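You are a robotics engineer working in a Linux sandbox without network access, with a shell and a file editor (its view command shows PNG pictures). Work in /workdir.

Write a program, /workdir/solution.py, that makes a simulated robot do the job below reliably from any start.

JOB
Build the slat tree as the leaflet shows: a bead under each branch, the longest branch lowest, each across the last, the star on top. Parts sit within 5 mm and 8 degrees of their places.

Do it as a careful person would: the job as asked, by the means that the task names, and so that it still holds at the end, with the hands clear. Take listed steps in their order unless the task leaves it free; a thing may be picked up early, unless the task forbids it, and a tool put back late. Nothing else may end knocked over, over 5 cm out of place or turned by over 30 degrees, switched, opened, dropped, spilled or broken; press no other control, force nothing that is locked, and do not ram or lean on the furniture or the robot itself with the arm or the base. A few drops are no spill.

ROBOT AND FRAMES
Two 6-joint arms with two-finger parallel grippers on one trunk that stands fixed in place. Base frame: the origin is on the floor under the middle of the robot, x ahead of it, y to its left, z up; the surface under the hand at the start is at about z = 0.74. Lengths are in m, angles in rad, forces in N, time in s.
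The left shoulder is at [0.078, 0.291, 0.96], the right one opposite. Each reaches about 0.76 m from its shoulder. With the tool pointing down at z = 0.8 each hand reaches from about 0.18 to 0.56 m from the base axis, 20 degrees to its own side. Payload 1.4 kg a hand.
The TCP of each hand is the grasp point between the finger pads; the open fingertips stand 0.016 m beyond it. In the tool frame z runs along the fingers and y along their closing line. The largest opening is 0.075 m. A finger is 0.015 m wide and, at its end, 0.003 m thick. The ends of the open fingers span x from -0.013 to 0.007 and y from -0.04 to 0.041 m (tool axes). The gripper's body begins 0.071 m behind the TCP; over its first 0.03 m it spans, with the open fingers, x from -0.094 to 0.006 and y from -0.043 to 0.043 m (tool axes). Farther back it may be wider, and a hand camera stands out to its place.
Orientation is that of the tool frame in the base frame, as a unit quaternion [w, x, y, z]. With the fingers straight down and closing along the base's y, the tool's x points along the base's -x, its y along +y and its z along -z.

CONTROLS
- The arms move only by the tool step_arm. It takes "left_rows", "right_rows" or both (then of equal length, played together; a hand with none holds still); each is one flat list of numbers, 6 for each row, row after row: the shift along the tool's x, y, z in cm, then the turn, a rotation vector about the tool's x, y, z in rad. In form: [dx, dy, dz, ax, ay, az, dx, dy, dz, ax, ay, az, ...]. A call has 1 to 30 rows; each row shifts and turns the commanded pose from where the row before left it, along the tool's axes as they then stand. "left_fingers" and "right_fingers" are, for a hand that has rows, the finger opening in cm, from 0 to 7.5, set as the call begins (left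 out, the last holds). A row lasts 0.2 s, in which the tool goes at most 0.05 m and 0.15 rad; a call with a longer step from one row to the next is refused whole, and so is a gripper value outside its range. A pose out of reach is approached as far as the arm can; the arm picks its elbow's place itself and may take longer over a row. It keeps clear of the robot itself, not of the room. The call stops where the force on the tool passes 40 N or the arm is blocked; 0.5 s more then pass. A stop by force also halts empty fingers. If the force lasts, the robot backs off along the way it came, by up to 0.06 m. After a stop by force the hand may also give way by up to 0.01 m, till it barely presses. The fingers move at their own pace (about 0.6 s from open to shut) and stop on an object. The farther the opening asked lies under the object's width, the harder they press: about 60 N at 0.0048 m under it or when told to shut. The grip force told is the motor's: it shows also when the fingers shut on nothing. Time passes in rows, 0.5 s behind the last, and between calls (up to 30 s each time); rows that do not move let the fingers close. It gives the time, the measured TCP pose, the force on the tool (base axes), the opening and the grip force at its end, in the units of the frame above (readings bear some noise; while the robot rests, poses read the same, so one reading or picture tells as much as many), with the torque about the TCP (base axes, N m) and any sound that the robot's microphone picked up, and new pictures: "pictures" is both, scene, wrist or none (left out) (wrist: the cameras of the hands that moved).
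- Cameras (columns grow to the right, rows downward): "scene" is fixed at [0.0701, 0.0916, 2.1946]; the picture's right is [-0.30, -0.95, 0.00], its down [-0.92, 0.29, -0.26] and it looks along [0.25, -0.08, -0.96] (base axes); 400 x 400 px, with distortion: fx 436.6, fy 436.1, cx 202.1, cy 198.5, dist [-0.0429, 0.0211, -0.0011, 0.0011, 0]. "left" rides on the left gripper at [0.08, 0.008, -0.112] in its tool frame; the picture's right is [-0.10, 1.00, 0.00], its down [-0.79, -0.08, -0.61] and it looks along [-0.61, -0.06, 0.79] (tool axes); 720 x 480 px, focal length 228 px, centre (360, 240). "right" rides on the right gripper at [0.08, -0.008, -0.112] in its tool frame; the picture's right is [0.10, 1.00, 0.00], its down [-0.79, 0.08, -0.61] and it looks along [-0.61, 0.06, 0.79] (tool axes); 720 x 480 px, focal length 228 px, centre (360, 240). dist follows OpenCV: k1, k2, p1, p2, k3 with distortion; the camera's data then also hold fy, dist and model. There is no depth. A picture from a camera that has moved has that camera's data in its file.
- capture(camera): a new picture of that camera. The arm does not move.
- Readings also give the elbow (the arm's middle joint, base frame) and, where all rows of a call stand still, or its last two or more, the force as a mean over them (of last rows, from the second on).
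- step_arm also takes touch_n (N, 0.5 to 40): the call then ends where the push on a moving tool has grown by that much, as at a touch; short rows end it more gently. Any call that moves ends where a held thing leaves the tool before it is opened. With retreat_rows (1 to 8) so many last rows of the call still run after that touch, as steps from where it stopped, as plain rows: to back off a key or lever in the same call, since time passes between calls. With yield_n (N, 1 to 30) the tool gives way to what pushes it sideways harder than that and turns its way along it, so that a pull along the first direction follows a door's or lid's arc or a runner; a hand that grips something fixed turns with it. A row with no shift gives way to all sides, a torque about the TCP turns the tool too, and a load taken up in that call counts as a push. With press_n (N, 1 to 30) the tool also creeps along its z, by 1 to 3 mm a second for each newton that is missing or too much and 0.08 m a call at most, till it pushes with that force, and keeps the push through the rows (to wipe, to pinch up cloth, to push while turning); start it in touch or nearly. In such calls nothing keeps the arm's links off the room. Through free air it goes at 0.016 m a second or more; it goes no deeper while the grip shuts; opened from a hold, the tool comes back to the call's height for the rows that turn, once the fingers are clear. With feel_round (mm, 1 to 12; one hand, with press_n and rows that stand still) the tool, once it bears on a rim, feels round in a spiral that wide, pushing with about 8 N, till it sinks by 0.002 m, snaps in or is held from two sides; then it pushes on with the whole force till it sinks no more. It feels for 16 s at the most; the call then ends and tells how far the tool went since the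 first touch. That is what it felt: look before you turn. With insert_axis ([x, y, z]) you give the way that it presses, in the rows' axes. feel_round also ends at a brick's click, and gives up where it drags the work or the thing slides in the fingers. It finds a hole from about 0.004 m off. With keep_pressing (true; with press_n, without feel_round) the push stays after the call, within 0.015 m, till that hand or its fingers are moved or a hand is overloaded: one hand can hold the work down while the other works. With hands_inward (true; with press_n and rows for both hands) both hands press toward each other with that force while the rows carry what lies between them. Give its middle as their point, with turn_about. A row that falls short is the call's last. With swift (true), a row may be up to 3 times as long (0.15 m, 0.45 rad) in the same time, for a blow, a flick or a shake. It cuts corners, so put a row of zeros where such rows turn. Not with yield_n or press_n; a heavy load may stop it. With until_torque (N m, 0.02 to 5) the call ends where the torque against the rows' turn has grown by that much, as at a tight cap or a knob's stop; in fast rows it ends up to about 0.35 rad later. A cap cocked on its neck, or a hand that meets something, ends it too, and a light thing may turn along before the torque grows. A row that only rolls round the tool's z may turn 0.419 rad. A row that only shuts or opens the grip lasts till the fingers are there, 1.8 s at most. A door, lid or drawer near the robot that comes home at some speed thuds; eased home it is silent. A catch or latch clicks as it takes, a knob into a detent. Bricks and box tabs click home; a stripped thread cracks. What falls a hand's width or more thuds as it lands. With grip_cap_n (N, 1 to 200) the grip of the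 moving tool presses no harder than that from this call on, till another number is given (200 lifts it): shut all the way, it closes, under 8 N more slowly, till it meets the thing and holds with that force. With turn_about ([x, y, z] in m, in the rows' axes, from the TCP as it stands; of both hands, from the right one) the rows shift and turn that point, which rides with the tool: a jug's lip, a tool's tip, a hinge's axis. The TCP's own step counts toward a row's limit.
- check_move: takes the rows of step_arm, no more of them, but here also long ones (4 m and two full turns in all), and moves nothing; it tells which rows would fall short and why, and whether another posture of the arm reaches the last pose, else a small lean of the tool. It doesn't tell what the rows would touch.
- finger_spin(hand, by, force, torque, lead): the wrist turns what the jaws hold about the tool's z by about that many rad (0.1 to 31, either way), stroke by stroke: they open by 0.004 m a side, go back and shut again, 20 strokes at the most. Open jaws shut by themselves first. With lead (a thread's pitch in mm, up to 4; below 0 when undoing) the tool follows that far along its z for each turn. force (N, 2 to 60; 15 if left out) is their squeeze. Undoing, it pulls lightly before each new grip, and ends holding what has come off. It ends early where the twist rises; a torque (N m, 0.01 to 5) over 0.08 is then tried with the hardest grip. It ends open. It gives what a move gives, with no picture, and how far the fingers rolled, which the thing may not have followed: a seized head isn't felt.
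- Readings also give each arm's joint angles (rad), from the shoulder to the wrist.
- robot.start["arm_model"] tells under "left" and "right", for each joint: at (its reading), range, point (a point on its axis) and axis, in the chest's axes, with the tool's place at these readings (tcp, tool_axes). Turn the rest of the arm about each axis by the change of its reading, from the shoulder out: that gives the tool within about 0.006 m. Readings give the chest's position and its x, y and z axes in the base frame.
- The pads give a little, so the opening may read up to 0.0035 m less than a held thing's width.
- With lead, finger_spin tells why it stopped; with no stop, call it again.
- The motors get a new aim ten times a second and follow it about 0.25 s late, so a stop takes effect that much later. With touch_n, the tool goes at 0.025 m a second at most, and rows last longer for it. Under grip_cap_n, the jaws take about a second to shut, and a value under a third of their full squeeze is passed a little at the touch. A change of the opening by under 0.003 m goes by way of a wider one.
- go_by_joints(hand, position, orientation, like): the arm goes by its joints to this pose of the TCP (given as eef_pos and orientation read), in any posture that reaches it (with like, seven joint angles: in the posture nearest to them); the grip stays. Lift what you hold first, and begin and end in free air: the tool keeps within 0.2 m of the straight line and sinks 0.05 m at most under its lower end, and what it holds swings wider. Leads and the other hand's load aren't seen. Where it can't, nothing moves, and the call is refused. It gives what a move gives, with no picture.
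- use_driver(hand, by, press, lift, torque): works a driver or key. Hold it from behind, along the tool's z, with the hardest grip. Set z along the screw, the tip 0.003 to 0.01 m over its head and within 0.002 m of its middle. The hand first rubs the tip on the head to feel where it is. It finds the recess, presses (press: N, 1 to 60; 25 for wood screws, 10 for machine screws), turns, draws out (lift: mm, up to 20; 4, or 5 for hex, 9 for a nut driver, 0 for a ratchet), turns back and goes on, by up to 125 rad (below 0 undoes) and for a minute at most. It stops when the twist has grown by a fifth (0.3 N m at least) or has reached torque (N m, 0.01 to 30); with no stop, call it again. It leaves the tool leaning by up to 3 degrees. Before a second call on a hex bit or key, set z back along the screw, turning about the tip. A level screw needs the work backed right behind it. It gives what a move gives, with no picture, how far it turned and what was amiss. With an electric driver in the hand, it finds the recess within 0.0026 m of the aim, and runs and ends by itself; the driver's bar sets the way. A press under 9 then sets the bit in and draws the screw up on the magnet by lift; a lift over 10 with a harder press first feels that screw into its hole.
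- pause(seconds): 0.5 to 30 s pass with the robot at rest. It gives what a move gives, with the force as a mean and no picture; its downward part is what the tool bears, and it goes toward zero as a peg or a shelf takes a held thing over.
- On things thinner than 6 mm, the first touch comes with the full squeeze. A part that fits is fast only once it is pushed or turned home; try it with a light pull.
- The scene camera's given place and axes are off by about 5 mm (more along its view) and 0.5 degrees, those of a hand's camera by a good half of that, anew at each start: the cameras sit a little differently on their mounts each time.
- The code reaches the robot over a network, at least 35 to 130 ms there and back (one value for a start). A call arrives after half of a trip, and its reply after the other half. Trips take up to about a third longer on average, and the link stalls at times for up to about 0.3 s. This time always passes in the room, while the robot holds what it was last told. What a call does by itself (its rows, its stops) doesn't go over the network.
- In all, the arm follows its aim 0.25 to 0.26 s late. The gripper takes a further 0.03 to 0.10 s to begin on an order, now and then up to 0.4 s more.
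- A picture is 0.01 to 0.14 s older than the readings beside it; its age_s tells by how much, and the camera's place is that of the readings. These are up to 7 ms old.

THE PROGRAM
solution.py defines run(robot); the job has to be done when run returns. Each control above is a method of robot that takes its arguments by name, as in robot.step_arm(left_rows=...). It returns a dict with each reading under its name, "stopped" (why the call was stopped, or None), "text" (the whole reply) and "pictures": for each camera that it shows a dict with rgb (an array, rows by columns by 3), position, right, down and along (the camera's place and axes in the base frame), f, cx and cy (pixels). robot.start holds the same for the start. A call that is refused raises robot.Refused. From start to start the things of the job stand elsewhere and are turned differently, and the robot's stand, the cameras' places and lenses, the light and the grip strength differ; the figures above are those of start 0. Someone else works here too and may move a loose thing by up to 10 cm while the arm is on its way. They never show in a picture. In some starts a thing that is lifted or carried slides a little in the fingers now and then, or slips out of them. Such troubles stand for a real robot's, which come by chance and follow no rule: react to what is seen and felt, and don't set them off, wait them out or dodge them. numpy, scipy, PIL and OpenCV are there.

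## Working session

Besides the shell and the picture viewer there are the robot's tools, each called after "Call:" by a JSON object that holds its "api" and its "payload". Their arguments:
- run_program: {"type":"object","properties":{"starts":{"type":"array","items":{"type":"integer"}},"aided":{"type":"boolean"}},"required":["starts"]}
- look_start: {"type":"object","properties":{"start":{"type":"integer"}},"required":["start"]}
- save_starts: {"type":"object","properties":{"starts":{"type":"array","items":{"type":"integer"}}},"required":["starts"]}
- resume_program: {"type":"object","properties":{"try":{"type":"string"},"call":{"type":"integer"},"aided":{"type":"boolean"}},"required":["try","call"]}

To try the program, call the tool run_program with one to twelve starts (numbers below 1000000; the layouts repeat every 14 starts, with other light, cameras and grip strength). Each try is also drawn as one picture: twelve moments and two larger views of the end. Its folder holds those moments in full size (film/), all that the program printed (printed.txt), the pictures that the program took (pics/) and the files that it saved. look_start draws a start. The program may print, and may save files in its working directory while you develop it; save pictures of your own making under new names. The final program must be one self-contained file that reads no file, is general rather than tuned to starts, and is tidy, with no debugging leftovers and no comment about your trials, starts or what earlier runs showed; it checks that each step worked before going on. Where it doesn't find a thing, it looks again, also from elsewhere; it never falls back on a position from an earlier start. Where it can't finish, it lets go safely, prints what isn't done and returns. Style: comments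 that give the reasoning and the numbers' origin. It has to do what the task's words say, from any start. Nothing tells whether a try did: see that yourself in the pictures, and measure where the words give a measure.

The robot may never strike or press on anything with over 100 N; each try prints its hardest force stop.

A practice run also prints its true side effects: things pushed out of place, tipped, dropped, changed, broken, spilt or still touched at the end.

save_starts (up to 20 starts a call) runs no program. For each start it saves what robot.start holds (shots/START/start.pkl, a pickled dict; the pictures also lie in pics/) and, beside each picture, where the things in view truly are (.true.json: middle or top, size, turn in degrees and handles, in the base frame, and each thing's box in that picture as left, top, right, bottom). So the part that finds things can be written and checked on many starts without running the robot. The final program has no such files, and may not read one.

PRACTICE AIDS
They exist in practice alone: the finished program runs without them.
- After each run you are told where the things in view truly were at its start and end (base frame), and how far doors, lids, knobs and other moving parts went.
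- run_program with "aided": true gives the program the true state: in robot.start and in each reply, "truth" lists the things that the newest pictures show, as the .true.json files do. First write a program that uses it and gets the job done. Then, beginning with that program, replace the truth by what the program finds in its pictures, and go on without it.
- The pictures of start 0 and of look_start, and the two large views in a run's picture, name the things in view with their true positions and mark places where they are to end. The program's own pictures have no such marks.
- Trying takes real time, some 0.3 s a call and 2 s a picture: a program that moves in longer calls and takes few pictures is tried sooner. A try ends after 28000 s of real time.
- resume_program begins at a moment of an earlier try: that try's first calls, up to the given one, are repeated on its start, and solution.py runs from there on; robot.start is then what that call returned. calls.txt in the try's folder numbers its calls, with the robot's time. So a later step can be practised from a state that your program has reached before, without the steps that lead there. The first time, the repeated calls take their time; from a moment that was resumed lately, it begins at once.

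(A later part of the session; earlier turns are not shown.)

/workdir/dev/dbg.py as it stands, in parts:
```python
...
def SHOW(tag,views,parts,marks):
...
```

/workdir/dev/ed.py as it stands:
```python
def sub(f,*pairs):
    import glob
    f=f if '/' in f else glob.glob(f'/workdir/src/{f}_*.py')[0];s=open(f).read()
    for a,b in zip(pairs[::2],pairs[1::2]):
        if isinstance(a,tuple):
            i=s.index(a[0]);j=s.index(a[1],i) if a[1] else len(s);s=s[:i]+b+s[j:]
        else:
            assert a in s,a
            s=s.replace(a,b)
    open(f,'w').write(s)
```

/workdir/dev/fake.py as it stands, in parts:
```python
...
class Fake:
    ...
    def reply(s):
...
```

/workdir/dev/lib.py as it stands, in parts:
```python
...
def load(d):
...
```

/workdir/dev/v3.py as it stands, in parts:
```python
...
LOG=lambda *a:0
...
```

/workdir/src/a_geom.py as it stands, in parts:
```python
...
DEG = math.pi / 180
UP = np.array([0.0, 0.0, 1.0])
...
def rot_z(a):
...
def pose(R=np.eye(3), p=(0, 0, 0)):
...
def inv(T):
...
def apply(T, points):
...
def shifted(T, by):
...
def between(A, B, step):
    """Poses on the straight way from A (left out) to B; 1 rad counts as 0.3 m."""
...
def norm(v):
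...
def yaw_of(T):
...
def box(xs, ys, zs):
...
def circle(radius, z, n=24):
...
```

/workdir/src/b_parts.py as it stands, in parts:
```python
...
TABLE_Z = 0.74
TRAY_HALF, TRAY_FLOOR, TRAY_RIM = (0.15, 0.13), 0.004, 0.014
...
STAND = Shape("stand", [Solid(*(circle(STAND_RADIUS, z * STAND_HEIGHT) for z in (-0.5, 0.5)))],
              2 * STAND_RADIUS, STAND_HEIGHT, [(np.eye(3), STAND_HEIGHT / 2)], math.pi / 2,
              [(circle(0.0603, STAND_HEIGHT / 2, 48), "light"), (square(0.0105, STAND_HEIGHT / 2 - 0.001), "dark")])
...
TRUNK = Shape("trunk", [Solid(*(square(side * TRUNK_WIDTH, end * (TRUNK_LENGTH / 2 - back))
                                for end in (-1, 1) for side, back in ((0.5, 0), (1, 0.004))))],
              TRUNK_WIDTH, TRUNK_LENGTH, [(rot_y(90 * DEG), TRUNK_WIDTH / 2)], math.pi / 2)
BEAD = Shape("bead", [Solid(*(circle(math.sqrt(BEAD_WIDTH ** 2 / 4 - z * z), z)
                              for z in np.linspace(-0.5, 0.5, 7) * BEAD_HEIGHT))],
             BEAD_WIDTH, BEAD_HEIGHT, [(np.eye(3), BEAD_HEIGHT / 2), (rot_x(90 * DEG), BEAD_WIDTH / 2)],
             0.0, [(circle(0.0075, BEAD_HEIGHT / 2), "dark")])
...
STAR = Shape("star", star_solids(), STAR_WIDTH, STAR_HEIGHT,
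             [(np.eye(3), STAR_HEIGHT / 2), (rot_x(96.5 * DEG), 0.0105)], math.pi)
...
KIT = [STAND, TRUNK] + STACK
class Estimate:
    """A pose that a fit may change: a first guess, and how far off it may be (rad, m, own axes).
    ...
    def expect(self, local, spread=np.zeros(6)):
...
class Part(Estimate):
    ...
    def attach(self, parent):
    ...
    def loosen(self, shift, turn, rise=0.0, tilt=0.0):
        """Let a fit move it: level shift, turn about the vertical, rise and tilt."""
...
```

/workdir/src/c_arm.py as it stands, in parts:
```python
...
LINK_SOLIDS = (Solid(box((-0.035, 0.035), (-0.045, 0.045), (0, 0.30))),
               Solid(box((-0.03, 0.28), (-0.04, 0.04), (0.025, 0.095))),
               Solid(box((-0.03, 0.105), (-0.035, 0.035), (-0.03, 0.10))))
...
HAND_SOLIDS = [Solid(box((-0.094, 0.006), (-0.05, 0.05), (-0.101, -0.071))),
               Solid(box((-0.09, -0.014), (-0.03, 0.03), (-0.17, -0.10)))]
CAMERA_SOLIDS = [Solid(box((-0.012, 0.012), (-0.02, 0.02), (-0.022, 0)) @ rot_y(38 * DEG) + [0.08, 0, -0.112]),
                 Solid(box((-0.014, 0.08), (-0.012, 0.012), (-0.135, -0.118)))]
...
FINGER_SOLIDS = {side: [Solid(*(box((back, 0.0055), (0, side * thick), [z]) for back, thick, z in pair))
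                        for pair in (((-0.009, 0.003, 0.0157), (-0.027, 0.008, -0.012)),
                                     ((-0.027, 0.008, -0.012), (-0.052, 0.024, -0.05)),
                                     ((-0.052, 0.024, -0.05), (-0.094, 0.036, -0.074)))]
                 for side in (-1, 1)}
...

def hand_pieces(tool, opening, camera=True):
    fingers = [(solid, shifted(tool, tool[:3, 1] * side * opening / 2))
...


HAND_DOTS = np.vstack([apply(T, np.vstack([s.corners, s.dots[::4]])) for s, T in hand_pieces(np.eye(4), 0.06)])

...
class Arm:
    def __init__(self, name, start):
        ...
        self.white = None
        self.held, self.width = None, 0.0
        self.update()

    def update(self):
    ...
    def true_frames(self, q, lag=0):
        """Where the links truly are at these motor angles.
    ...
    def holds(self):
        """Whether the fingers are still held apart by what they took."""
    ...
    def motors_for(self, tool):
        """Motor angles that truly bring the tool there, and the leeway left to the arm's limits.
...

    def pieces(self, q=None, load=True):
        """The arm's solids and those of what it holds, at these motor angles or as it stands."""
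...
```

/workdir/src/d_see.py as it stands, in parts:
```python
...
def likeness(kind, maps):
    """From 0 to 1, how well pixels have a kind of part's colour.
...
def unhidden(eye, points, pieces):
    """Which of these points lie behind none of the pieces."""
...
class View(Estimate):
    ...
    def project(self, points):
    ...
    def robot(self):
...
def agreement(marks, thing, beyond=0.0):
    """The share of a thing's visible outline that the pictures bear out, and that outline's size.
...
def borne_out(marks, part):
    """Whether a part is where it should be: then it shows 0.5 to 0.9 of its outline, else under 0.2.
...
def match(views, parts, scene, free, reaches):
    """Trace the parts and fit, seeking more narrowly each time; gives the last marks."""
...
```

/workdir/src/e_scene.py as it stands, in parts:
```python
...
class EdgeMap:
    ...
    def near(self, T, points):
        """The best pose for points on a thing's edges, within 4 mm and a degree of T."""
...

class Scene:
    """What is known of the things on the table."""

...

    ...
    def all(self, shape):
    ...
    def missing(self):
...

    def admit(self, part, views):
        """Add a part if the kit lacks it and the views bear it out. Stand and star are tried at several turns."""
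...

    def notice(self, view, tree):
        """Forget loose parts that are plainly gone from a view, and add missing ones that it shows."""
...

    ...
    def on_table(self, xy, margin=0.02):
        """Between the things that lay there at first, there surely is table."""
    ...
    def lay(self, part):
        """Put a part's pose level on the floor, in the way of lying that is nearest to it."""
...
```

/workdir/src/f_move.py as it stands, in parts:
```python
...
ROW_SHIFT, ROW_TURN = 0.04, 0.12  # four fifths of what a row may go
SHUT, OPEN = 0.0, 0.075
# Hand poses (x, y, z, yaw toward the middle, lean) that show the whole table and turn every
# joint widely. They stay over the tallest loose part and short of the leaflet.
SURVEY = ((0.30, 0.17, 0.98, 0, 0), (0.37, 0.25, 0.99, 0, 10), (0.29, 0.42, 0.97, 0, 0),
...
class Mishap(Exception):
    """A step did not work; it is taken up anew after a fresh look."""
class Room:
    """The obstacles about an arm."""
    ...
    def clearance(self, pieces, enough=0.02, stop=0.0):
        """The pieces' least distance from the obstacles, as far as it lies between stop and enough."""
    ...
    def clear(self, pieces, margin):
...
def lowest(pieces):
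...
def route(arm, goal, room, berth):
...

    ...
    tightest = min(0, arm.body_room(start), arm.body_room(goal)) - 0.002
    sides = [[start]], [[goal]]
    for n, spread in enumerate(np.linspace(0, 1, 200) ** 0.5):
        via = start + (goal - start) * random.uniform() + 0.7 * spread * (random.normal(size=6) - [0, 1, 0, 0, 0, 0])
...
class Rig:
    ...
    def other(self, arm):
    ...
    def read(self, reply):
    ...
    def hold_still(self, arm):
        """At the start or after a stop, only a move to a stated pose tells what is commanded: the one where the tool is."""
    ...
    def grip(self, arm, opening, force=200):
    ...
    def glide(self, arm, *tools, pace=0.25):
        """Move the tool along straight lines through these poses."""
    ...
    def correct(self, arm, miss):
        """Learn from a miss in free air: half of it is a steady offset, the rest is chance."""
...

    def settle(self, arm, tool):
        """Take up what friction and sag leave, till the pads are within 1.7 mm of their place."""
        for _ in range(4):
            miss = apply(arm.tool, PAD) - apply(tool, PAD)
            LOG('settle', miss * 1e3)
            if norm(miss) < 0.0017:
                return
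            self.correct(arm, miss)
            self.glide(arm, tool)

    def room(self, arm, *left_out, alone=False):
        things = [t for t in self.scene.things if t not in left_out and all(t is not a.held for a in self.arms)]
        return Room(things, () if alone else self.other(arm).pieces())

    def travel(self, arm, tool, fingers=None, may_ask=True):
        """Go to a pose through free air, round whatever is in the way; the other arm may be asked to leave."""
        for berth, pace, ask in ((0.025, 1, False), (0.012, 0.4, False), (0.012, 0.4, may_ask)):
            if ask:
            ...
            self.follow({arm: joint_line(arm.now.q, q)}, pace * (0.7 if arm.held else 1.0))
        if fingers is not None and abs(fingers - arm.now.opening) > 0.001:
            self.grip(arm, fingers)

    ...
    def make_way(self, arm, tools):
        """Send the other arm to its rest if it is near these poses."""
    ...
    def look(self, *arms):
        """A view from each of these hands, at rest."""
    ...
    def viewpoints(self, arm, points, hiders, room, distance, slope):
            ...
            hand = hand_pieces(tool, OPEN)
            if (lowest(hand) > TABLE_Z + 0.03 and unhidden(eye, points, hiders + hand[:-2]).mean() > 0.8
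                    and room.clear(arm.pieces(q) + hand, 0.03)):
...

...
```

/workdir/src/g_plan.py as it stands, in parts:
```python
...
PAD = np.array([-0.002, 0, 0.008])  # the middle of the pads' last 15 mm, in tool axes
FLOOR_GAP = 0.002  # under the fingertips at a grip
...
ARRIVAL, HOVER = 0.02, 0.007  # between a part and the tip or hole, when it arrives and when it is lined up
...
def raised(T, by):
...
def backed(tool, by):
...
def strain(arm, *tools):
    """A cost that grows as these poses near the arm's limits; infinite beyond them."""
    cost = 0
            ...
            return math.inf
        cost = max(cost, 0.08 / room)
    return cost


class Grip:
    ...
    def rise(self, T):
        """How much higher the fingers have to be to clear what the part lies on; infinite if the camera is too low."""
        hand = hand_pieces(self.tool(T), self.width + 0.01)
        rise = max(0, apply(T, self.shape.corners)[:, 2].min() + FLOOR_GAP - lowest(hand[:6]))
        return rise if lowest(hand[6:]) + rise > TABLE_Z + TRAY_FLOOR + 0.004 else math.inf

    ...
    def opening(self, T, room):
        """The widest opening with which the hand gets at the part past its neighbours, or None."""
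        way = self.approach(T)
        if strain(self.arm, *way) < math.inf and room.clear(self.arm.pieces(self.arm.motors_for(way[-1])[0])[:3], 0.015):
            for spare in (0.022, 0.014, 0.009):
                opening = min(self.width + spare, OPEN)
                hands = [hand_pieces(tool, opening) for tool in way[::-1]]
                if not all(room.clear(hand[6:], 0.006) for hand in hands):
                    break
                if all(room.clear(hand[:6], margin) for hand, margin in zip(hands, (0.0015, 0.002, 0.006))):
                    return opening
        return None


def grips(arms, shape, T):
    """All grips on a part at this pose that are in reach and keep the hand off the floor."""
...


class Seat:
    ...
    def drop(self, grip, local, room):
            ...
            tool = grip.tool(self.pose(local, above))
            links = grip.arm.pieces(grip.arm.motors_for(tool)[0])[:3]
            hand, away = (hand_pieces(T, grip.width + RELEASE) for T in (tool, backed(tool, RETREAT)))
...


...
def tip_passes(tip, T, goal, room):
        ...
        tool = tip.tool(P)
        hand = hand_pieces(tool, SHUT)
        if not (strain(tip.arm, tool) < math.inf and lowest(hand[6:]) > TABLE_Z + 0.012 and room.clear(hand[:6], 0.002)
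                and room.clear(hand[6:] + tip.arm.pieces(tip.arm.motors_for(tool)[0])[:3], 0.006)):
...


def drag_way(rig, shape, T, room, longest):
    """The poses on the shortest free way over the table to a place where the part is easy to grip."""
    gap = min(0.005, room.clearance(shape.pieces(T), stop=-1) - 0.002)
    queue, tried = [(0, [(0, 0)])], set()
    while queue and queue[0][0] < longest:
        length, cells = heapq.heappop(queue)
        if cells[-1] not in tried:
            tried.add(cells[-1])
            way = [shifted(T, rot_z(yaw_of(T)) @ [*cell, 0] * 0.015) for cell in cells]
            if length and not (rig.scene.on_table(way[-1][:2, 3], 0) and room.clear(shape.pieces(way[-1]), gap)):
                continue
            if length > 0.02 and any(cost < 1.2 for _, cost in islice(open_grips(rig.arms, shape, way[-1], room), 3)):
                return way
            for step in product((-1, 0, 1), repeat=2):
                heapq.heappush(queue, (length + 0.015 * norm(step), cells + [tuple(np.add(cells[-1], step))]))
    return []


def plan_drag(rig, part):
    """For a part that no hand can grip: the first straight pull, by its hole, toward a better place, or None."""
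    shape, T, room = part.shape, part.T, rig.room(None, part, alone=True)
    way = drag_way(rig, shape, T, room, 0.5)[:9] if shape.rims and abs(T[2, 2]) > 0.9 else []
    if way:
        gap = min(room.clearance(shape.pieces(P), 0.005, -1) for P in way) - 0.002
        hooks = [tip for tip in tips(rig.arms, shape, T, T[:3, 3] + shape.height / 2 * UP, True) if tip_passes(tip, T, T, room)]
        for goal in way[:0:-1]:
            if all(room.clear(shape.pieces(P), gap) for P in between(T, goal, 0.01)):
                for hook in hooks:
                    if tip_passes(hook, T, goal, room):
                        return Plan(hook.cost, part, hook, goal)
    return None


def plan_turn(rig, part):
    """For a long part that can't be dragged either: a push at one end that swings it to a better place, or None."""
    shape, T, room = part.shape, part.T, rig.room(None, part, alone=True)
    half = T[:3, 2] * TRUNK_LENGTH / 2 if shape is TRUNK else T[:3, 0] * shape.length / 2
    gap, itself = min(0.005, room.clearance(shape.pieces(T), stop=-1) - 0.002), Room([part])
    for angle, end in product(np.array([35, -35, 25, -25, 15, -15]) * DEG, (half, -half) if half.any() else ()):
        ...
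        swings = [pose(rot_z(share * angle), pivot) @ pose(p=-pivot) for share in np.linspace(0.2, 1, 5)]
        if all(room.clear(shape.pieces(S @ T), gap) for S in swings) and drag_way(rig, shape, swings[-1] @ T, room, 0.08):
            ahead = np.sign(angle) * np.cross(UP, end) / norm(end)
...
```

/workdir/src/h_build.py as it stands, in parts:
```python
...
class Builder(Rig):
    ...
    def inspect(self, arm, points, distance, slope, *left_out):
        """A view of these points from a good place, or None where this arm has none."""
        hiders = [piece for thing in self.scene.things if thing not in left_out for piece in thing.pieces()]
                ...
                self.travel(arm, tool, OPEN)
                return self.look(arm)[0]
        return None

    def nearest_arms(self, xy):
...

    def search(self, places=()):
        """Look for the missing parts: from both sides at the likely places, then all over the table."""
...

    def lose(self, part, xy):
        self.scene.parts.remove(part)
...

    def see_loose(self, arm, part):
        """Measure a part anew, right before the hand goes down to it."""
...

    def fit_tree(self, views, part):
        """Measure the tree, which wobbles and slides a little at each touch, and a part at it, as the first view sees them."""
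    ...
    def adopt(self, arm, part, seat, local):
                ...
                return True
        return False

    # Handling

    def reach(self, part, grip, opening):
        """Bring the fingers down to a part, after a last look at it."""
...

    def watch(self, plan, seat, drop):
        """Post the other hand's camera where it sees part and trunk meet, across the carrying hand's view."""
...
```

View /tmp/m.png

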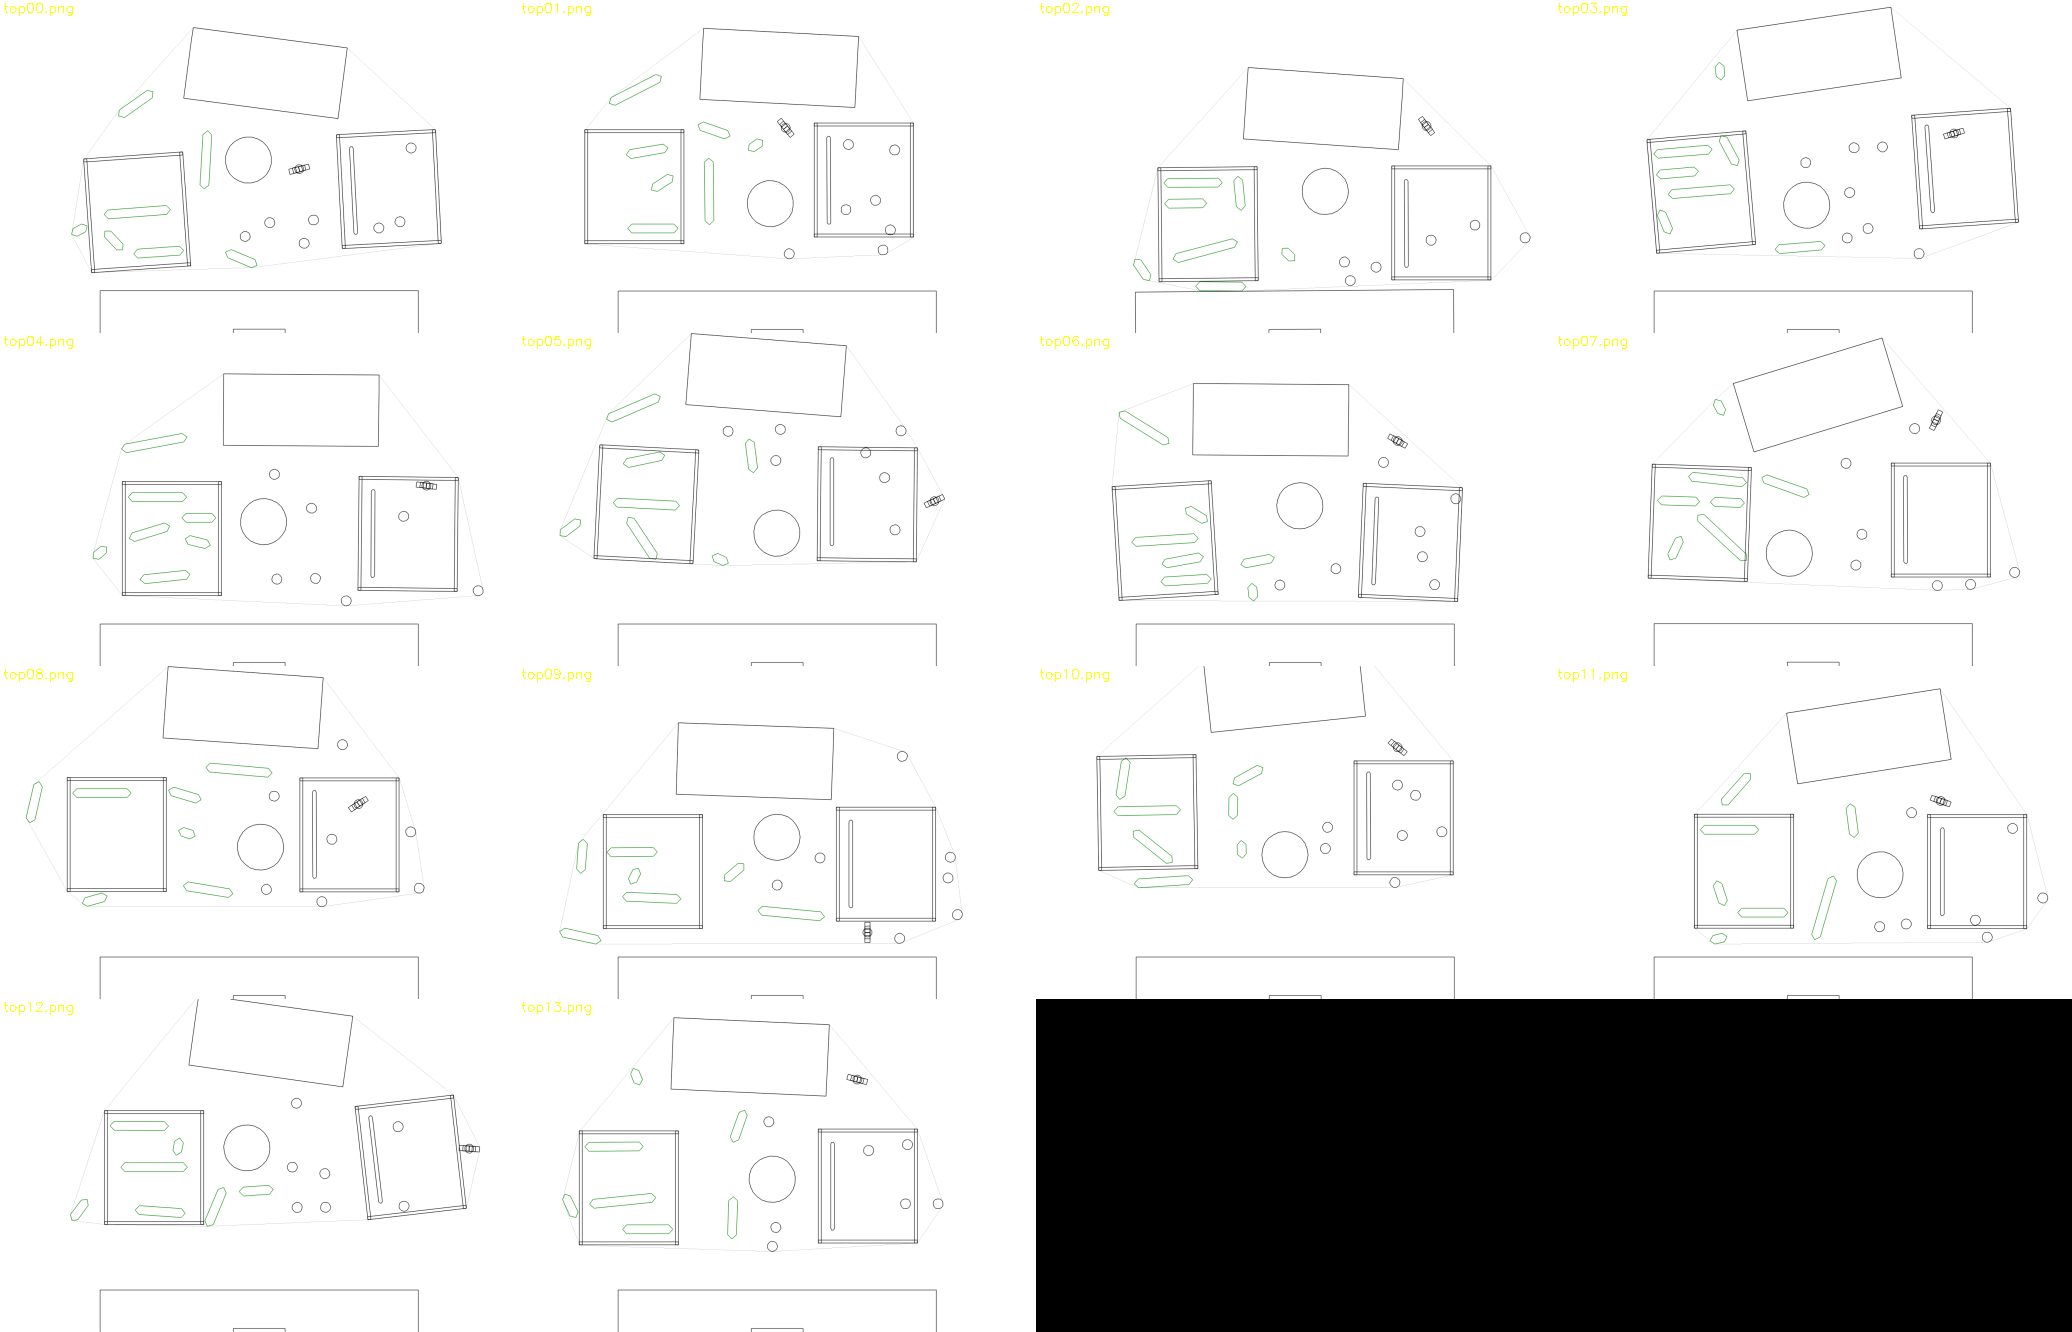

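```bash
cd /workdir/dev; cp -r ../src ../src_017; cat > e1.py <<'E'
from ed import sub
# ---- planning
sub('g',
('        way = self.approach(T)\n        if strain','def grips'),
'''        way = self.approach(T)
        if (strain(self.arm, *way) < math.inf and room.clear(self.arm.links(way[-1]), 0.015)
                and room.clear(finger_pieces(way[-1], self.width), 0.0015)  # or they would pinch a tray's rim too
                and all(room.clear(body_pieces(tool), 0.006) for tool in way[::-1])):
            for spare in (0.022, 0.015, 0.009):
                opening = min(self.width + spare, OPEN)
                if all(room.clear(finger_pieces(tool, opening), margin)
                       for tool, margin in zip(way[::-1], (spare / 6, spare / 6, 0.006))):
                    return opening
        return None


''',
'''        hand = hand_pieces(self.tool(T), self.width + 0.01)
        rise = max(0, apply(T, self.shape.corners)[:, 2].min() + FLOOR_GAP - lowest(hand[:6]))
        return rise if lowest(hand[6:]) + rise > TABLE_Z + TRAY_FLOOR + 0.004 else math.inf''',
'''        tool, floor = self.tool(T), apply(T, self.shape.corners)[:, 2].min()
        rise = max(0, floor + FLOOR_GAP - lowest(finger_pieces(tool, self.width + 0.01)))
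        return rise if lowest(body_pieces(tool)) + rise > TABLE_Z + TRAY_FLOOR + 0.004 else math.inf''',
('            links = grip.arm.pieces(grip.arm.motors_for(tool)[0])[:3]','                break\n            reached'),
'''            fingers = finger_pieces(tool, grip.width + RELEASE)
            rest = body_pieces(tool) + hand_pieces(backed(tool, RETREAT), grip.width + RELEASE) + grip.arm.links(tool)
            if not (room.clear(fingers, 0.0005) and room.clear(rest, 0.004) and lowest(rest) > TABLE_Z + 0.01):
''',
('        hand = hand_pieces(tool, SHUT)\n','            return False\n    return True'),
'''        if not (strain(tip.arm, tool) < math.inf and lowest(body_pieces(tool)) > TABLE_Z + 0.012
                and room.clear(finger_pieces(tool, SHUT), 0.002)
                and room.clear(body_pieces(tool) + tip.arm.links(tool), 0.006)):
''',
'''"""A cost that grows as these poses near the arm's limits; infinite beyond them."""''',
'''"""A cost that grows as these poses near the arm's limits (infinite beyond them) or poses that have failed."""''',
'''        cost = max(cost, 0.08 / room)
''','''        failures = sum(norm((tool - T) * [0.1, 0.1, 0.1, 1]) < 0.025 for T in arm.failed)  # 25 mm or 10 degrees
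        cost = max(cost, 0.08 / room + 0.3 * failures)
''',
('def drag_way(','def plan_turn'),
'''def drag_way(rig, shape, T, room, longest):
    """The poses on the best free way over the table to a place where the part can be gripped."""
    gap = np.clip(room.clearance(shape.pieces(T)) - 0.002, 0, 0.005)
    queue, tried, best = [(0, [(0, 0)])], set(), []
    while queue and queue[0][0] < longest:
        length, cells = heapq.heappop(queue)
        if cells[-1] not in tried:
            tried.add(cells[-1])
            way = [shifted(T, rot_z(yaw_of(T)) @ [*cell, 0] * 0.012) for cell in cells]
            if length and not (rig.scene.on_table(way[-1][:2, 3], 0) and room.clear(shape.pieces(way[-1]), gap)):
                continue
            for _, cost in islice(open_grips(rig.arms, shape, way[-1], room), 3 * (length > 0.02)):
                if length + 0.1 * max(0, cost - 1.1) < longest:  # an easy grip is worth some centimetres more
                    longest, best = length + 0.1 * max(0, cost - 1.1), way
            for step in product((-1, 0, 1), repeat=2):
                heapq.heappush(queue, (length + 0.012 * norm(step), cells + [tuple(np.add(cells[-1], step))]))
    return best


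def plan_drag(rig, part):
    """For a part that no hand can grip: the first straight pull, by its hole, toward a better place, or None."""
    shape, T, room = part.shape, part.T, rig.room(None, part, alone=True)
    hole = T[:3, 3] + shape.height / 2 * UP
    hooks = tips(rig.arms, shape, T, hole, True) if shape.rims and abs(T[2, 2]) > 0.9 else []
    hooks = [hook for hook in hooks if tip_passes(hook, T, T, room)]
    way = drag_way(rig, shape, T, room, 0.6)[:11] if hooks else []
    gap = min((room.clearance(shape.pieces(P), 0.005) for P in way[1:]), default=0) - 0.002
    for goal in way[:0:-1]:
        if all(room.clear(shape.pieces(P), gap) for P in between(T, goal, 0.012)):
            for hook in hooks:
                if tip_passes(hook, T, goal, room):
                    return Plan(hook.cost, part, hook, goal)
    return None


''',
'''gap, itself = min(0.005, room.clearance(shape.pieces(T), stop=-1) - 0.002), Room([part])''',
'''gap, itself = np.clip(room.clearance(shape.pieces(T)) - 0.002, 0, 0.005), Room([part])''',
'drag_way(rig, shape, swings[-1] @ T, room, 0.08)','drag_way(rig, shape, swings[-1] @ T, room, 0.1)')
sub('c',
('def hand_pieces','HAND_DOTS'),
'''def finger_pieces(tool, opening):
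    return [(solid, shifted(tool, tool[:3, 1] * side * opening / 2))
            for side, solids in FINGER_SOLIDS.items() for solid in solids]


def body_pieces(tool, camera=True):
    return [(solid, tool) for solid in HAND_SOLIDS + CAMERA_SOLIDS * camera]


def hand_pieces(tool, opening, camera=True):
    return finger_pieces(tool, opening) + body_pieces(tool, camera)


''',
'''        self.held, self.width = None, 0.0
''','''        self.held, self.width = None, 0.0
        self.failed = []  # tool poses at which a step went wrong
''',
'''    def pieces(self, q=None''','''    def links(self, tool):
        """The solids of the arm behind the hand, with the tool at this pose."""
        return list(zip(LINK_SOLIDS, self.true_frames(self.motors_for(tool)[0])))

    def pieces(self, q=None''')
# ---- moving
sub('f',
'''    sides = [[start]], [[goal]]
    for n, spread in enumerate(np.linspace(0, 1, 200) ** 0.5):''',
'''    sides = [[start]], [[goal]]
    for n, spread in enumerate(np.linspace(0, 1, 200) ** 0.5 if room.clear(arm.pieces(goal), 0) else ()):''',
('    def settle(','    def room('),
'''    def settle(self, arm, tool):
        """Take up what friction and sag leave, till the pads are within 1.7 mm of their place and bear on nothing."""
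        for left in range(4, -1, -1):
            miss, bears = apply(arm.tool, PAD) - apply(tool, PAD), arm.now.force[2] > BEARING
            LOG('settle', miss * 1e3, arm.now.force)
            if not bears and norm(miss) < (0.0017 if left else 0.004):
                return
            if bears:
                tool = raised(tool, 0.0015)
            else:
                self.correct(arm, miss)
            self.glide(arm, tool)
        raise Mishap(f"the {arm.name} hand is held up")

''',
'''SHUT, OPEN = 0.0, 0.075
''','''SHUT, OPEN = 0.0, 0.075
BEARING = 8.5  # N upward; on the way down, friction alone reads as up to 7 N
''',
'''        for berth, pace, ask in ((0.025''','''        if fingers < arm.now.opening - 0.001:  # the way is gone with the narrower opening
            self.grip(arm, fingers)
        for berth, pace, ask in ((0.025''',
'''        if fingers is not None and abs(fingers - arm.now.opening) > 0.001:
''','''        if fingers > arm.now.opening + 0.001:
''',
'def travel(self, arm, tool, fingers=None,','def travel(self, arm, tool, fingers=math.nan,',
"unhidden(eye, points, hiders + hand[:-2])","unhidden(eye, points, hiders + hand_pieces(tool, OPEN, False))")
E
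python3 e1.py; cat v3.py; python3 v3.py 2; python3 - <<'E'
from lib import *
import re
# Fz at settle in past runs
o=[]
for d in sorted(glob.glob('../runs/01[17]*')):
    L=pickle.load(open(d+'/log.pkl','rb'))
    for l in open(d+'/log.txt'):
        m=re.match(r'\[(\d+) \S+ settle',l)
        if m:
            n,k,r=L[int(m[1])];a='left' if 'left_rows' in k else 'right';o.append((r[a+'_contact_force'][2],d[8:],m[1]))
print(len(o),sorted(o)[-25:])
E
```

```text
from lib import *
LOG=lambda *a:0
KN={'tree bead':'bead','tree branch':'branch','log slice stand':'stand','square tree trunk':'trunk','tree top star':'star'}
for s in map(int,sys.argv[1:]):
    G=survey_views(s);arms,tr=next(G);V=list(G);t=time.time();S=Scene();S.chart(V,arms);t=time.time()-t
    A=[];B=[];dy=[]
    for p in S.parts:
        c=[q for q in tr if KN.get(q['name'])==p.shape.kind and (p.shape.kind!='branch' or abs(q['size'][0]-p.shape.length)<.005)]
        if not c: print('  no truth',p.shape.name,p.T[:3,3],yaw_of(p.T)/DEG);continue
        q=min(c,key=lambda q:norm(q['centre']-p.T[:3,3]));A.append(p.T[:3,3]);B.append(q['centre'])
        if p.shape.kind in('branch','stand','star'):dy.append((p.shape.kind[:4],round(wrap(yaw_of(p.T)-q['yaw']*DEG,p.shape.period)/DEG,1)))
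    A=np.array(A);B=np.array(B);a=A-A.mean(0);b=B-B.mean(0);z=((b[:,0]+1j*b[:,1])*(a[:,0]-1j*a[:,1])).sum()/(a[:,:2]**2).sum()
    e=a@rot_z(np.angle(z)).T-b
    M=[m for v in V for p in S.parts for m in trace(v,p,S.parts,2)]
    X=np.array([v.x*v.spread for v in V])
    print(s,f'{t:.0f}s n',len(S.parts),'shift',(A-B).mean(0)*1e3,'chest',S.fixtures[-1].T[0,3].round(3),len(S.fixtures),'rot %.2f scale %.4f'%(np.angle(z)/DEG,abs(z)),'max',abs(e).max(0)*1e3,'agree %.2f'%min(agreement(M,p)[0] for p in S.parts),'twist',X[:,:3].std(0)/DEG,X[:,3:].std(0)*1e3,[d for d in dy if d[0]!='bran' or abs(d[1])>1.5],'xmax',[round(float(abs(a.x).max()),1) for a in arms])
    pickle.dump(dict(x=[a.x for a in arms],parts=[(KIT.index(p.shape),p.T) for p in S.parts],trays=S.trays,chest=S.fixtures[-1].T,area=S.area,boards=[f.T for f in S.fixtures if f.shape is BOARD],vx=[v.x for v in V]),open(f'cal{s}.pkl','wb'))
2 11s n 16 shift [ 0.463 -0.612 -0.01 ] chest 0.0 4 rot -0.27 scale 0.9996 max [0.62  0.503 0.552] agree 0.61 twist [0.085 0.07  0.127] [0.413 0.463 0.298] [('stan', 1.2), ('star', -0.8)] xmax [1.1, 0.8]
388 [(4.9, '011_start24', '43'), (4.9, '017_start15', '591'), (5.0, '011_start21', '227'), (5.1, '017_start19', '98'), (6.0, '011_start16', '241'), (6.1, '017_start18', '174'), (6.1, '017_start18', '219'), (6.3, '017_start25', '386'), (7.2, '017_start22', '424'), (8.5, '017_start19', '44'), (8.8, '011_start21', '225'), (9.2, '017_start19', '43'), (9.4, '017_start22', '423'), (10.7, '017_start25', '111'), (10.8, '017_start18', '426'), (11.4, '017_start15', '466'), (12.2, '017_start19', '45'), (12.3, '017_start15', '95'), (13.5, '017_start19', '46'), (13.7, '017_start25', '112'), (16.0, '017_start15', '96'), (17.7, '017_start25', '113'), (18.1, '017_start15', '98'), (19.3, '017_start25',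 '114'), (20.2, '017_start15', '97')]
```

```bash
cd /workdir/dev; cat > e2.py <<'E'
from ed import sub
sub('f','BEARING = 8.5  # N upward; on the way down, friction alone reads as up to 7 N','BEARING = 7.5  # N upward; on the way down, friction alone reads as up to 6 N')
sub('e',
('    def admit(','    def notice'),
'''    def best_turn(self, part, views):
        """Fit a loose part, stand and star from several turns; gives how well its outline and its hole agree."""
        results, T = [], part.T
        for turn in np.arange(0, part.shape.period - 0.01, 22.5 * DEG) if part.shape in (STAND, STAR) else [0]:
            part.expect(pose(rot_z(turn) @ T[:3, :3], T[:3, 3])).loosen(0.005, 0.3, 0.003)
            marks = match(views, [part], self.things, [part], (4, 3, 2, 2))
            hole = [m for m in marks if m.kind == "dark"]
            results.append((agreement(marks, part)[0], agreement(hole, part)[0], part.T))
        score, hole, T = max(results, key=lambda result: result[0] + result[1])
        part.expect(T)
        return score, hole

    def admit(self, part, views):
        """Add a part if the kit lacks it and the views bear it out."""
        if part.shape in self.missing() and all(norm(p.T[:3, 3] - part.T[:3, 3]) > 0.02 for p in self.parts):
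            score, hole = self.best_turn(part, views)
            if score > 0.5 and (hole > 0.5 or part.shape is not BEAD):  # a ball is no bead
                self.parts.append(part)

''',
'''class Scene:
''','''def seek_tree(views, tree):
    """The stand's pose, within 12 cm and 20 degrees of the last, that puts the tree's parts on their colours."""
    def scores(turn):
        move, total = stand @ pose(rot_z(turn)) @ inv(stand), 0
        for view, part in product(views, tree):
            dots = part.shape.dots
            points = apply(move @ part.T, 0.85 * dots[::1 + len(dots) // 40]) + shifts[:, None]
            colours = cv2.remap(view.maps, np.float32(view.project(points)), None, cv2.INTER_LINEAR)
            total = total + likeness(part.shape.kind, colours).mean(1)
        return total

    stand, turns = tree[0].T, np.arange(-20, 21, 10) * DEG
    shifts = box(np.arange(-0.12, 0.12, 0.003), np.arange(-0.12, 0.12, 0.003), [0])
    table = np.array([scores(turn) - 0.1 * abs(turn) for turn in turns])
    turn, shift = np.unravel_index(table.argmax(), table.shape)
    return shifted(stand @ pose(rot_z(turns[turn])), shifts[shift])


class Scene:
''')
sub('h',
('    def search(','    def lose'),
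'''    def looks_at(self, points, distance, slope, *left_out):
        """Views of these points, as they are asked for: from where both hands are, then from nearer by each free one."""
        yield self.look(*sorted(self.arms, key=lambda arm: norm(arm.tool[:3, 3] - points.mean(0))))
        for arm in self.nearest_arms(points.mean(0)[:2]):
            yield self.inspect(arm, points, distance, slope, *left_out)

    def search(self, count, places=()):
        """Look till so many parts are known: from both sides at the likely places, then all over the table."""
        looks = [(arm, xy) for xy in places for arm in self.nearest_arms(xy)]
        for arm, xy in looks + [(self.nearest_arms(xy)[0], xy) for xy in LOOKOUTS]:
            if len(self.scene.parts) < min(count, len(KIT)):
                spot = circle(0.02, TABLE_Z + 0.02, 6) + [*xy, 0]
                for view in self.inspect(arm, spot, 0.28, 55 * DEG, *self.scene.parts):
                    self.scene.notice(view, self.tree)
                    SHOW('search', [view], [], [])

''',
'or None where this arm has none."""','as a list: empty where this arm has none."""',
'''                return self.look(arm)[0]
        return None
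''','''                return self.look(arm)
        return []
''',
'''    def see_loose(''','''    def see_stand(self):
        """The stand's turn shows only in its small hole, so that is measured from near."""
        for stand in self.tree:
            hole = apply(stand.T, STAND.rims[1][0])
            views = first(self.inspect(arm, hole, 0.2, 65 * DEG, stand) for arm in self.nearest_arms(stand.xy))
            LOG('stand before', yaw_of(stand.T) / DEG)
            self.scene.best_turn(stand, views or [])
            SHOW('stand', views, [stand], [])

    def see_loose(''',
('    def fit_tree(','    # Handling'),
'''    def fit_tree(self, views, *more):
        """Measure the tree, which wobbles and slides a little at each touch, as the first view sees it."""
        stand, *others = parts = [*self.tree, *more]
        free = views[1:] + [self.scene.lay(stand).loosen(0.004, 0.02, 0.0007, 0.003), *others]
        marks = match(views, parts, self.scene.things, free, (8, 4, 2, 2))
        SHOW('tree', views, self.tree[:2] + list(more), marks) if views else 0
        return marks

    def find_tree(self):
        """Look for a tree that is not where it was."""
        stand, before = self.tree[0], self.tree[0].T
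        for views in self.looks_at(circle(0.05, TABLE_Z + 0.08, 6) + [*stand.xy, 0], 0.32, 45 * DEG, *self.tree):
            if views:
                stand.expect(seek_tree(views, self.tree))
                marks = self.fit_tree(views)
                if agreement(marks, self.tree[:2][-1])[0] > 0.45:
                    break
                stand.expect(before)

    def adopt(self, part, seat, local):
        """Put a part's pose on its seat; tells whether it is seen there."""
        # Trunk and holes have about 0.6 mm of play, which allows some 2 degrees.
        spread = [0.015, 0.015, 0.03, 0.0004, 0.0004, 0.0007]
        spread = [0.02, 0.02, 0.02, 0.002, 0.002, 0.001] if part.shape is TRUNK else spread
        part.parent, place = seat.base, pose(rot_z(yaw_of(local)), local[:3, 3])
        part.expect(place, spread)
        for views in self.looks_at(apply(part.T, part.shape.corners), 0.25, 20 * DEG, *self.tree, part):
            if borne_out(self.fit_tree(views, part), part) and norm(part.local[:3, 3] - place[:3, 3]) < 0.005:
                return True
            part.expect(place, spread)
        return False

''',
('    def reach(','    def watch'),
'''    @contextmanager
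    def venture(self, arm, way, opening, part):
        """Bring the hand to the start of a way down to the table, and back up that way whatever happens."""
        self.make_way(arm, way)
        try:
            self.travel(arm, way[0], opening)
        except Mishap:
            arm.failed.append(way[-1])
            raise
        yield

''')
E
echo
```

```text
(no output)
```

```bash
cd /workdir/dev; python3 - <<'E'
s=open('e2.py').read()
i=s.index("    def adopt(self, part, seat, local):")
s=s[:i]+'''    def see_top(self):
        """Whether the part that was mounted last is seen on its seat."""
        part = self.tree[-1]
        for views in self.looks_at(apply(part.T, part.shape.corners), 0.25, 20 * DEG, *self.tree):
            if borne_out(self.fit_tree(views), part) and norm((part.local - part.guess)[:3, 3]) < 0.005:
                return True
            part.expect(part.guess, part.spread)
        return False

\'\'\',
('    def reach(','    def watch'),
\'\'\'    def take(self, plan):
        _, part, grip, _ = plan
        arm, opening = grip.arm, grip.opening(part.T, self.room(part))
        self.arrive(arm, grip.approach(part.T), opening)
        self.see_loose(arm, part)
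        high, over, tool = grip.approach(part.T)
        try:
            self.glide(arm, over, tool)
            self.settle(arm, tool)
            self.grip(arm, SHUT)
            LOG('width', arm.now.opening, grip.width)
            if not -0.006 < arm.now.opening - grip.width < 0.001:  # the pads give by up to 3.5 mm
                raise arm.mishap(tool, f"missed the {part.shape.name}")
            part.attach(Estimate().expect(arm.tool))
            arm.held, arm.width = part, grip.width
        finally:
            if not arm.held:
                self.lose(part, part.xy)
                self.release(arm, opening)
            self.glide(arm, over, high)

    def put(self, plan):
        _, part, grip, goal = plan
        arm, opening = grip.arm, grip.opening(goal, self.room())
        self.arrive(arm, grip.approach(goal))
        self.see_held(arm)
        grip.local = part.local
        high, over, tool = grip.approach(goal)
        try:
            self.glide(arm, over, tool)
            self.settle(arm, tool)
            self.release(arm, opening)
            part.parent = None
            self.scene.lay(part.expect(arm.tool @ grip.local))
        finally:
            self.glide(arm, over, high)

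    def push(self, plan):
        """Drag or swing a part with the shut fingertips; where it has got to is looked for afterward."""
        _, part, tip, goal = plan
        arm, way = tip.arm, goal[:3, 3] - part.T[:3, 3]
        way *= 1 + 0.005 / norm(way)  # the tip's play in a hole and the arm's give
        self.arrive(arm, [raised(tip.tool(part.T), ARRIVAL), tip.tool(part.T), tip.tool(goal)], SHUT)
        self.see_loose(arm, part)
        tool = tip.tool(part.T)
        self.lose(part, goal[:2, 3])
        try:
            self.glide(arm, raised(tool, 0.01))
            self.settle(arm, raised(tool, 0.01))
            self.glide(arm, tool, pace=0.1)
            LOG('tip down', (arm.tool - tool)[:3, 3] * 1e3, arm.now.force)
            self.glide(arm, shifted(tool, way), pace=0.12)
            LOG('pulled', (arm.tool - shifted(tool, way))[:3, 3] * 1e3, arm.now.force, 'goal', goal[:3, 3] * 1e3, yaw_of(goal) / DEG)
        finally:
            self.glide(arm, raised(arm.tool, ARRIVAL))

\'\'\',
\'\'\'            raise Mishap(f"the {seat.base.shape.name} is no longer\'\'\',
\'\'\'            self.find_tree()
            raise Mishap(f"the {seat.base.shape.name} is no longer\'\'\',
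('        self.grip(arm, grip.width + RELEASE)','            raise Mishap(f"the {part.shape.name} is not on'),
\'\'\'        self.release(arm, grip.width + RELEASE)
        self.tree.append(seat.fill(part, local))
        self.glide(arm, backed(arm.tool, RETREAT))
        # What was seen to be on the trunk can't have left it, so it is enough that the tree still stands.
        if not (self.see_top() or (entered and self.find_tree())):
            self.lose(self.tree.pop(), seat.base.xy)
\'\'\',
\'\'\'                    break
                stand.expect(before)
\'\'\',\'\'\'                    return True
                stand.expect(before)
        return False
\'\'\',
'"""Look for a tree that is not where it was."""','"""Look for a tree that is not where it was; tells whether it is found."""',
'            self.search(places)','            self.search(len(self.scene.parts) + len(places), places)',
\'\'\'        self.search()
        self.tree, mishaps = self.scene.all(STAND), 0
\'\'\',\'\'\'        self.search(len(KIT))
        self.tree, mishaps = self.scene.all(STAND), 0
        self.see_stand()
\'\'\',
('        part = arm.held\\n        self.see_held(arm)','        if plan:\\n            LOG(\\'mount'),
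\'\'\'        part, seen = arm.held, self.see_held(arm)
        grip = Grip(arm, part.shape, part.local, arm.width)
        plan = seen and plan_mount(self, part, part.T, seat, grip)
\'\'\',
\'\'\'        view, part = self.look(arm)[0], arm.held
\'\'\',\'\'\'        view, part = self.look(arm)[0], arm.held
        if not arm.holds():
            arm.held = None
            self.lose(part, arm.tool[:2, 3])
            raise Mishap(f"the {part.shape.name} has slipped out")
\'\'\',
\'\'\'                self.make_way(arm, [tool])
                self.travel(arm, tool, OPEN)
\'\'\',\'\'\'                self.arrive(arm, [tool], OPEN)
\'\'\',
'self.room(arm, alone=True)','self.room()',
\'\'\'    except (Mishap, robot.Refused) as mishap:
        print(f"Giving up: {mishap}")
    builder.finish()
\'\'\',\'\'\'    except Exception as error:  # whatever it is, the hands still have to let go and get clear
        print(f"Giving up: {error!r}")
        LOG(__import__('traceback').format_exc())
    builder.finish()
\'\'\')
sub('g','rig.room(None, part, alone=True)','rig.room(part)','rig.room(None, part, stand, alone=True)','rig.room(part, stand)',
\'\'\'    def recall(\'\'\',\'\'\'    def fill(self, part, local):
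        """Let a part ride on the seat's base. Trunk and holes have about 0.6 mm of play, which allows some 2 degrees."""
        play = [0.02, 0.02, 0.02, 0.002, 0.002, 0.001] if self.shape is TRUNK else [0.015, 0.015, 0.03, 4e-4, 4e-4, 7e-4]
        part.parent = self.base
        return part.expect(pose(rot_z(yaw_of(local)), local[:3, 3]), play)

    def recall(\'\'\')
sub('f',
('    def room(','    def travel'),
\'\'\'    def room(self, *left_out, more=()):
        left_out = [*left_out, *(arm.held for arm in self.arms)]
        return Room([thing for thing in self.scene.things if thing not in left_out], more)

\'\'\',
'self.room(arm), berth)','self.room(more=self.other(arm).pieces()), berth)',
('class Mishap','class Room'),'',
('    def make_way(','    def look('),
\'\'\'    def arrive(self, arm, way, fingers=math.nan):
        """Travel to the first of these poses; if the other arm is near any of them, it goes to its rest first."""
        room = Room([], self.other(arm).pieces())
        if not all(room.clear(arm.pieces(arm.motors_for(T)[0]), 0.04) for T in way):
            self.rest(self.other(arm))
        self.travel(arm, way[0], fingers)

\'\'\',
'Mishap(f"the {arm.name} arm has no free way")','arm.mishap(tool, "has no free way")',
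'Mishap(f"the {arm.name} hand is held up")','arm.mishap(tool, "is held up")',
\'\'\'Mishap(f"a pose is out of the {arm.name} arm's reach")\'\'\',\'\'\'arm.mishap(tools[-1], "can't reach a pose")\'\'\',
\'\'\'                self.hold_still(arm)
            raise Mishap(reply["stopped"] or "an arm fell short of its way")\'\'\',
\'\'\'                self.hold_still(arm)
            raise arm.mishap(arm.true_frames(last)[-1], reply["stopped"] or "fell short of its way")\'\'\',
\'\'\'    def grip(self, arm, opening, force=200):
        self.play({arm: []}, opening, grip_cap_n=force)
\'\'\',\'\'\'    def grip(self, arm, opening):
        self.play({arm: []}, opening)

    def release(self, arm, opening):
        """Open the fingers, anew if a stop halts them."""
        arm.held = None
        for _ in range(3):
            with suppress(Mishap):
                self.grip(arm, opening)
                break
\'\'\')
sub('c','class Posture:',\'\'\'class Mishap(Exception):
    """A step did not work; it is taken up anew after a fresh look."""


class Posture:\'\'\',
'    def motors_for(',\'\'\'    def mishap(self, tool, what):
        self.failed.append(tool)
        return Mishap(f"the {self.name} hand {what}")

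    def motors_for(\'\'\')
'''
open('e2.py','w').write(s)
E
python3 e2.py; sed -n '/def mount/,/def step/p' ../src/h_build.py
```

```text
    def mount(self, plan, seat):
        _, part, grip, local = plan
        arm, drop = grip.arm, seat.recall(seat.drop, grip, local)
        self.watch(plan, seat, drop)
        self.travel(arm, grip.tool(seat.pose(local, seat.slide + ARRIVAL)))
        self.measure(plan, seat, seat.slide + ARRIVAL)
        entered = False
        try:
            entered = self.enter(plan, seat)
            if entered:
                # Trunk and star are pressed home with some 5 N; the others are set down.
                self.glide(arm, grip.tool(seat.pose(local, drop - 0.004 * (part.shape in (TRUNK, STAR)))), pace=0.2)
                LOG('down', drop, (arm.tool - grip.tool(seat.pose(local, drop)))[:3, 3] * 1e3, arm.now.force)
        except Mishap as mishap:
            print(f"{part.shape.name}: {mishap}")
        if arm.holds() and not entered:
            self.glide(arm, raised(arm.tool, HOVER + 0.003), grip.tool(seat.pose(local, seat.slide + ARRIVAL)), pace=0.1)
            raise Mishap(f"the {part.shape.name} did not go on")
        self.release(arm, grip.width + RELEASE)
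        self.tree.append(seat.fill(part, local))
        self.glide(arm, backed(arm.tool, RETREAT))
        # What was seen to be on the trunk can't have left it, so it is enough that the tree still stands.
        if not (self.see_top() or (entered and self.find_tree())):
            self.lose(self.tree.pop(), seat.base.xy)
            raise Mishap(f"the {part.shape.name} is not on its seat")

    # The job

    def step(self):
```

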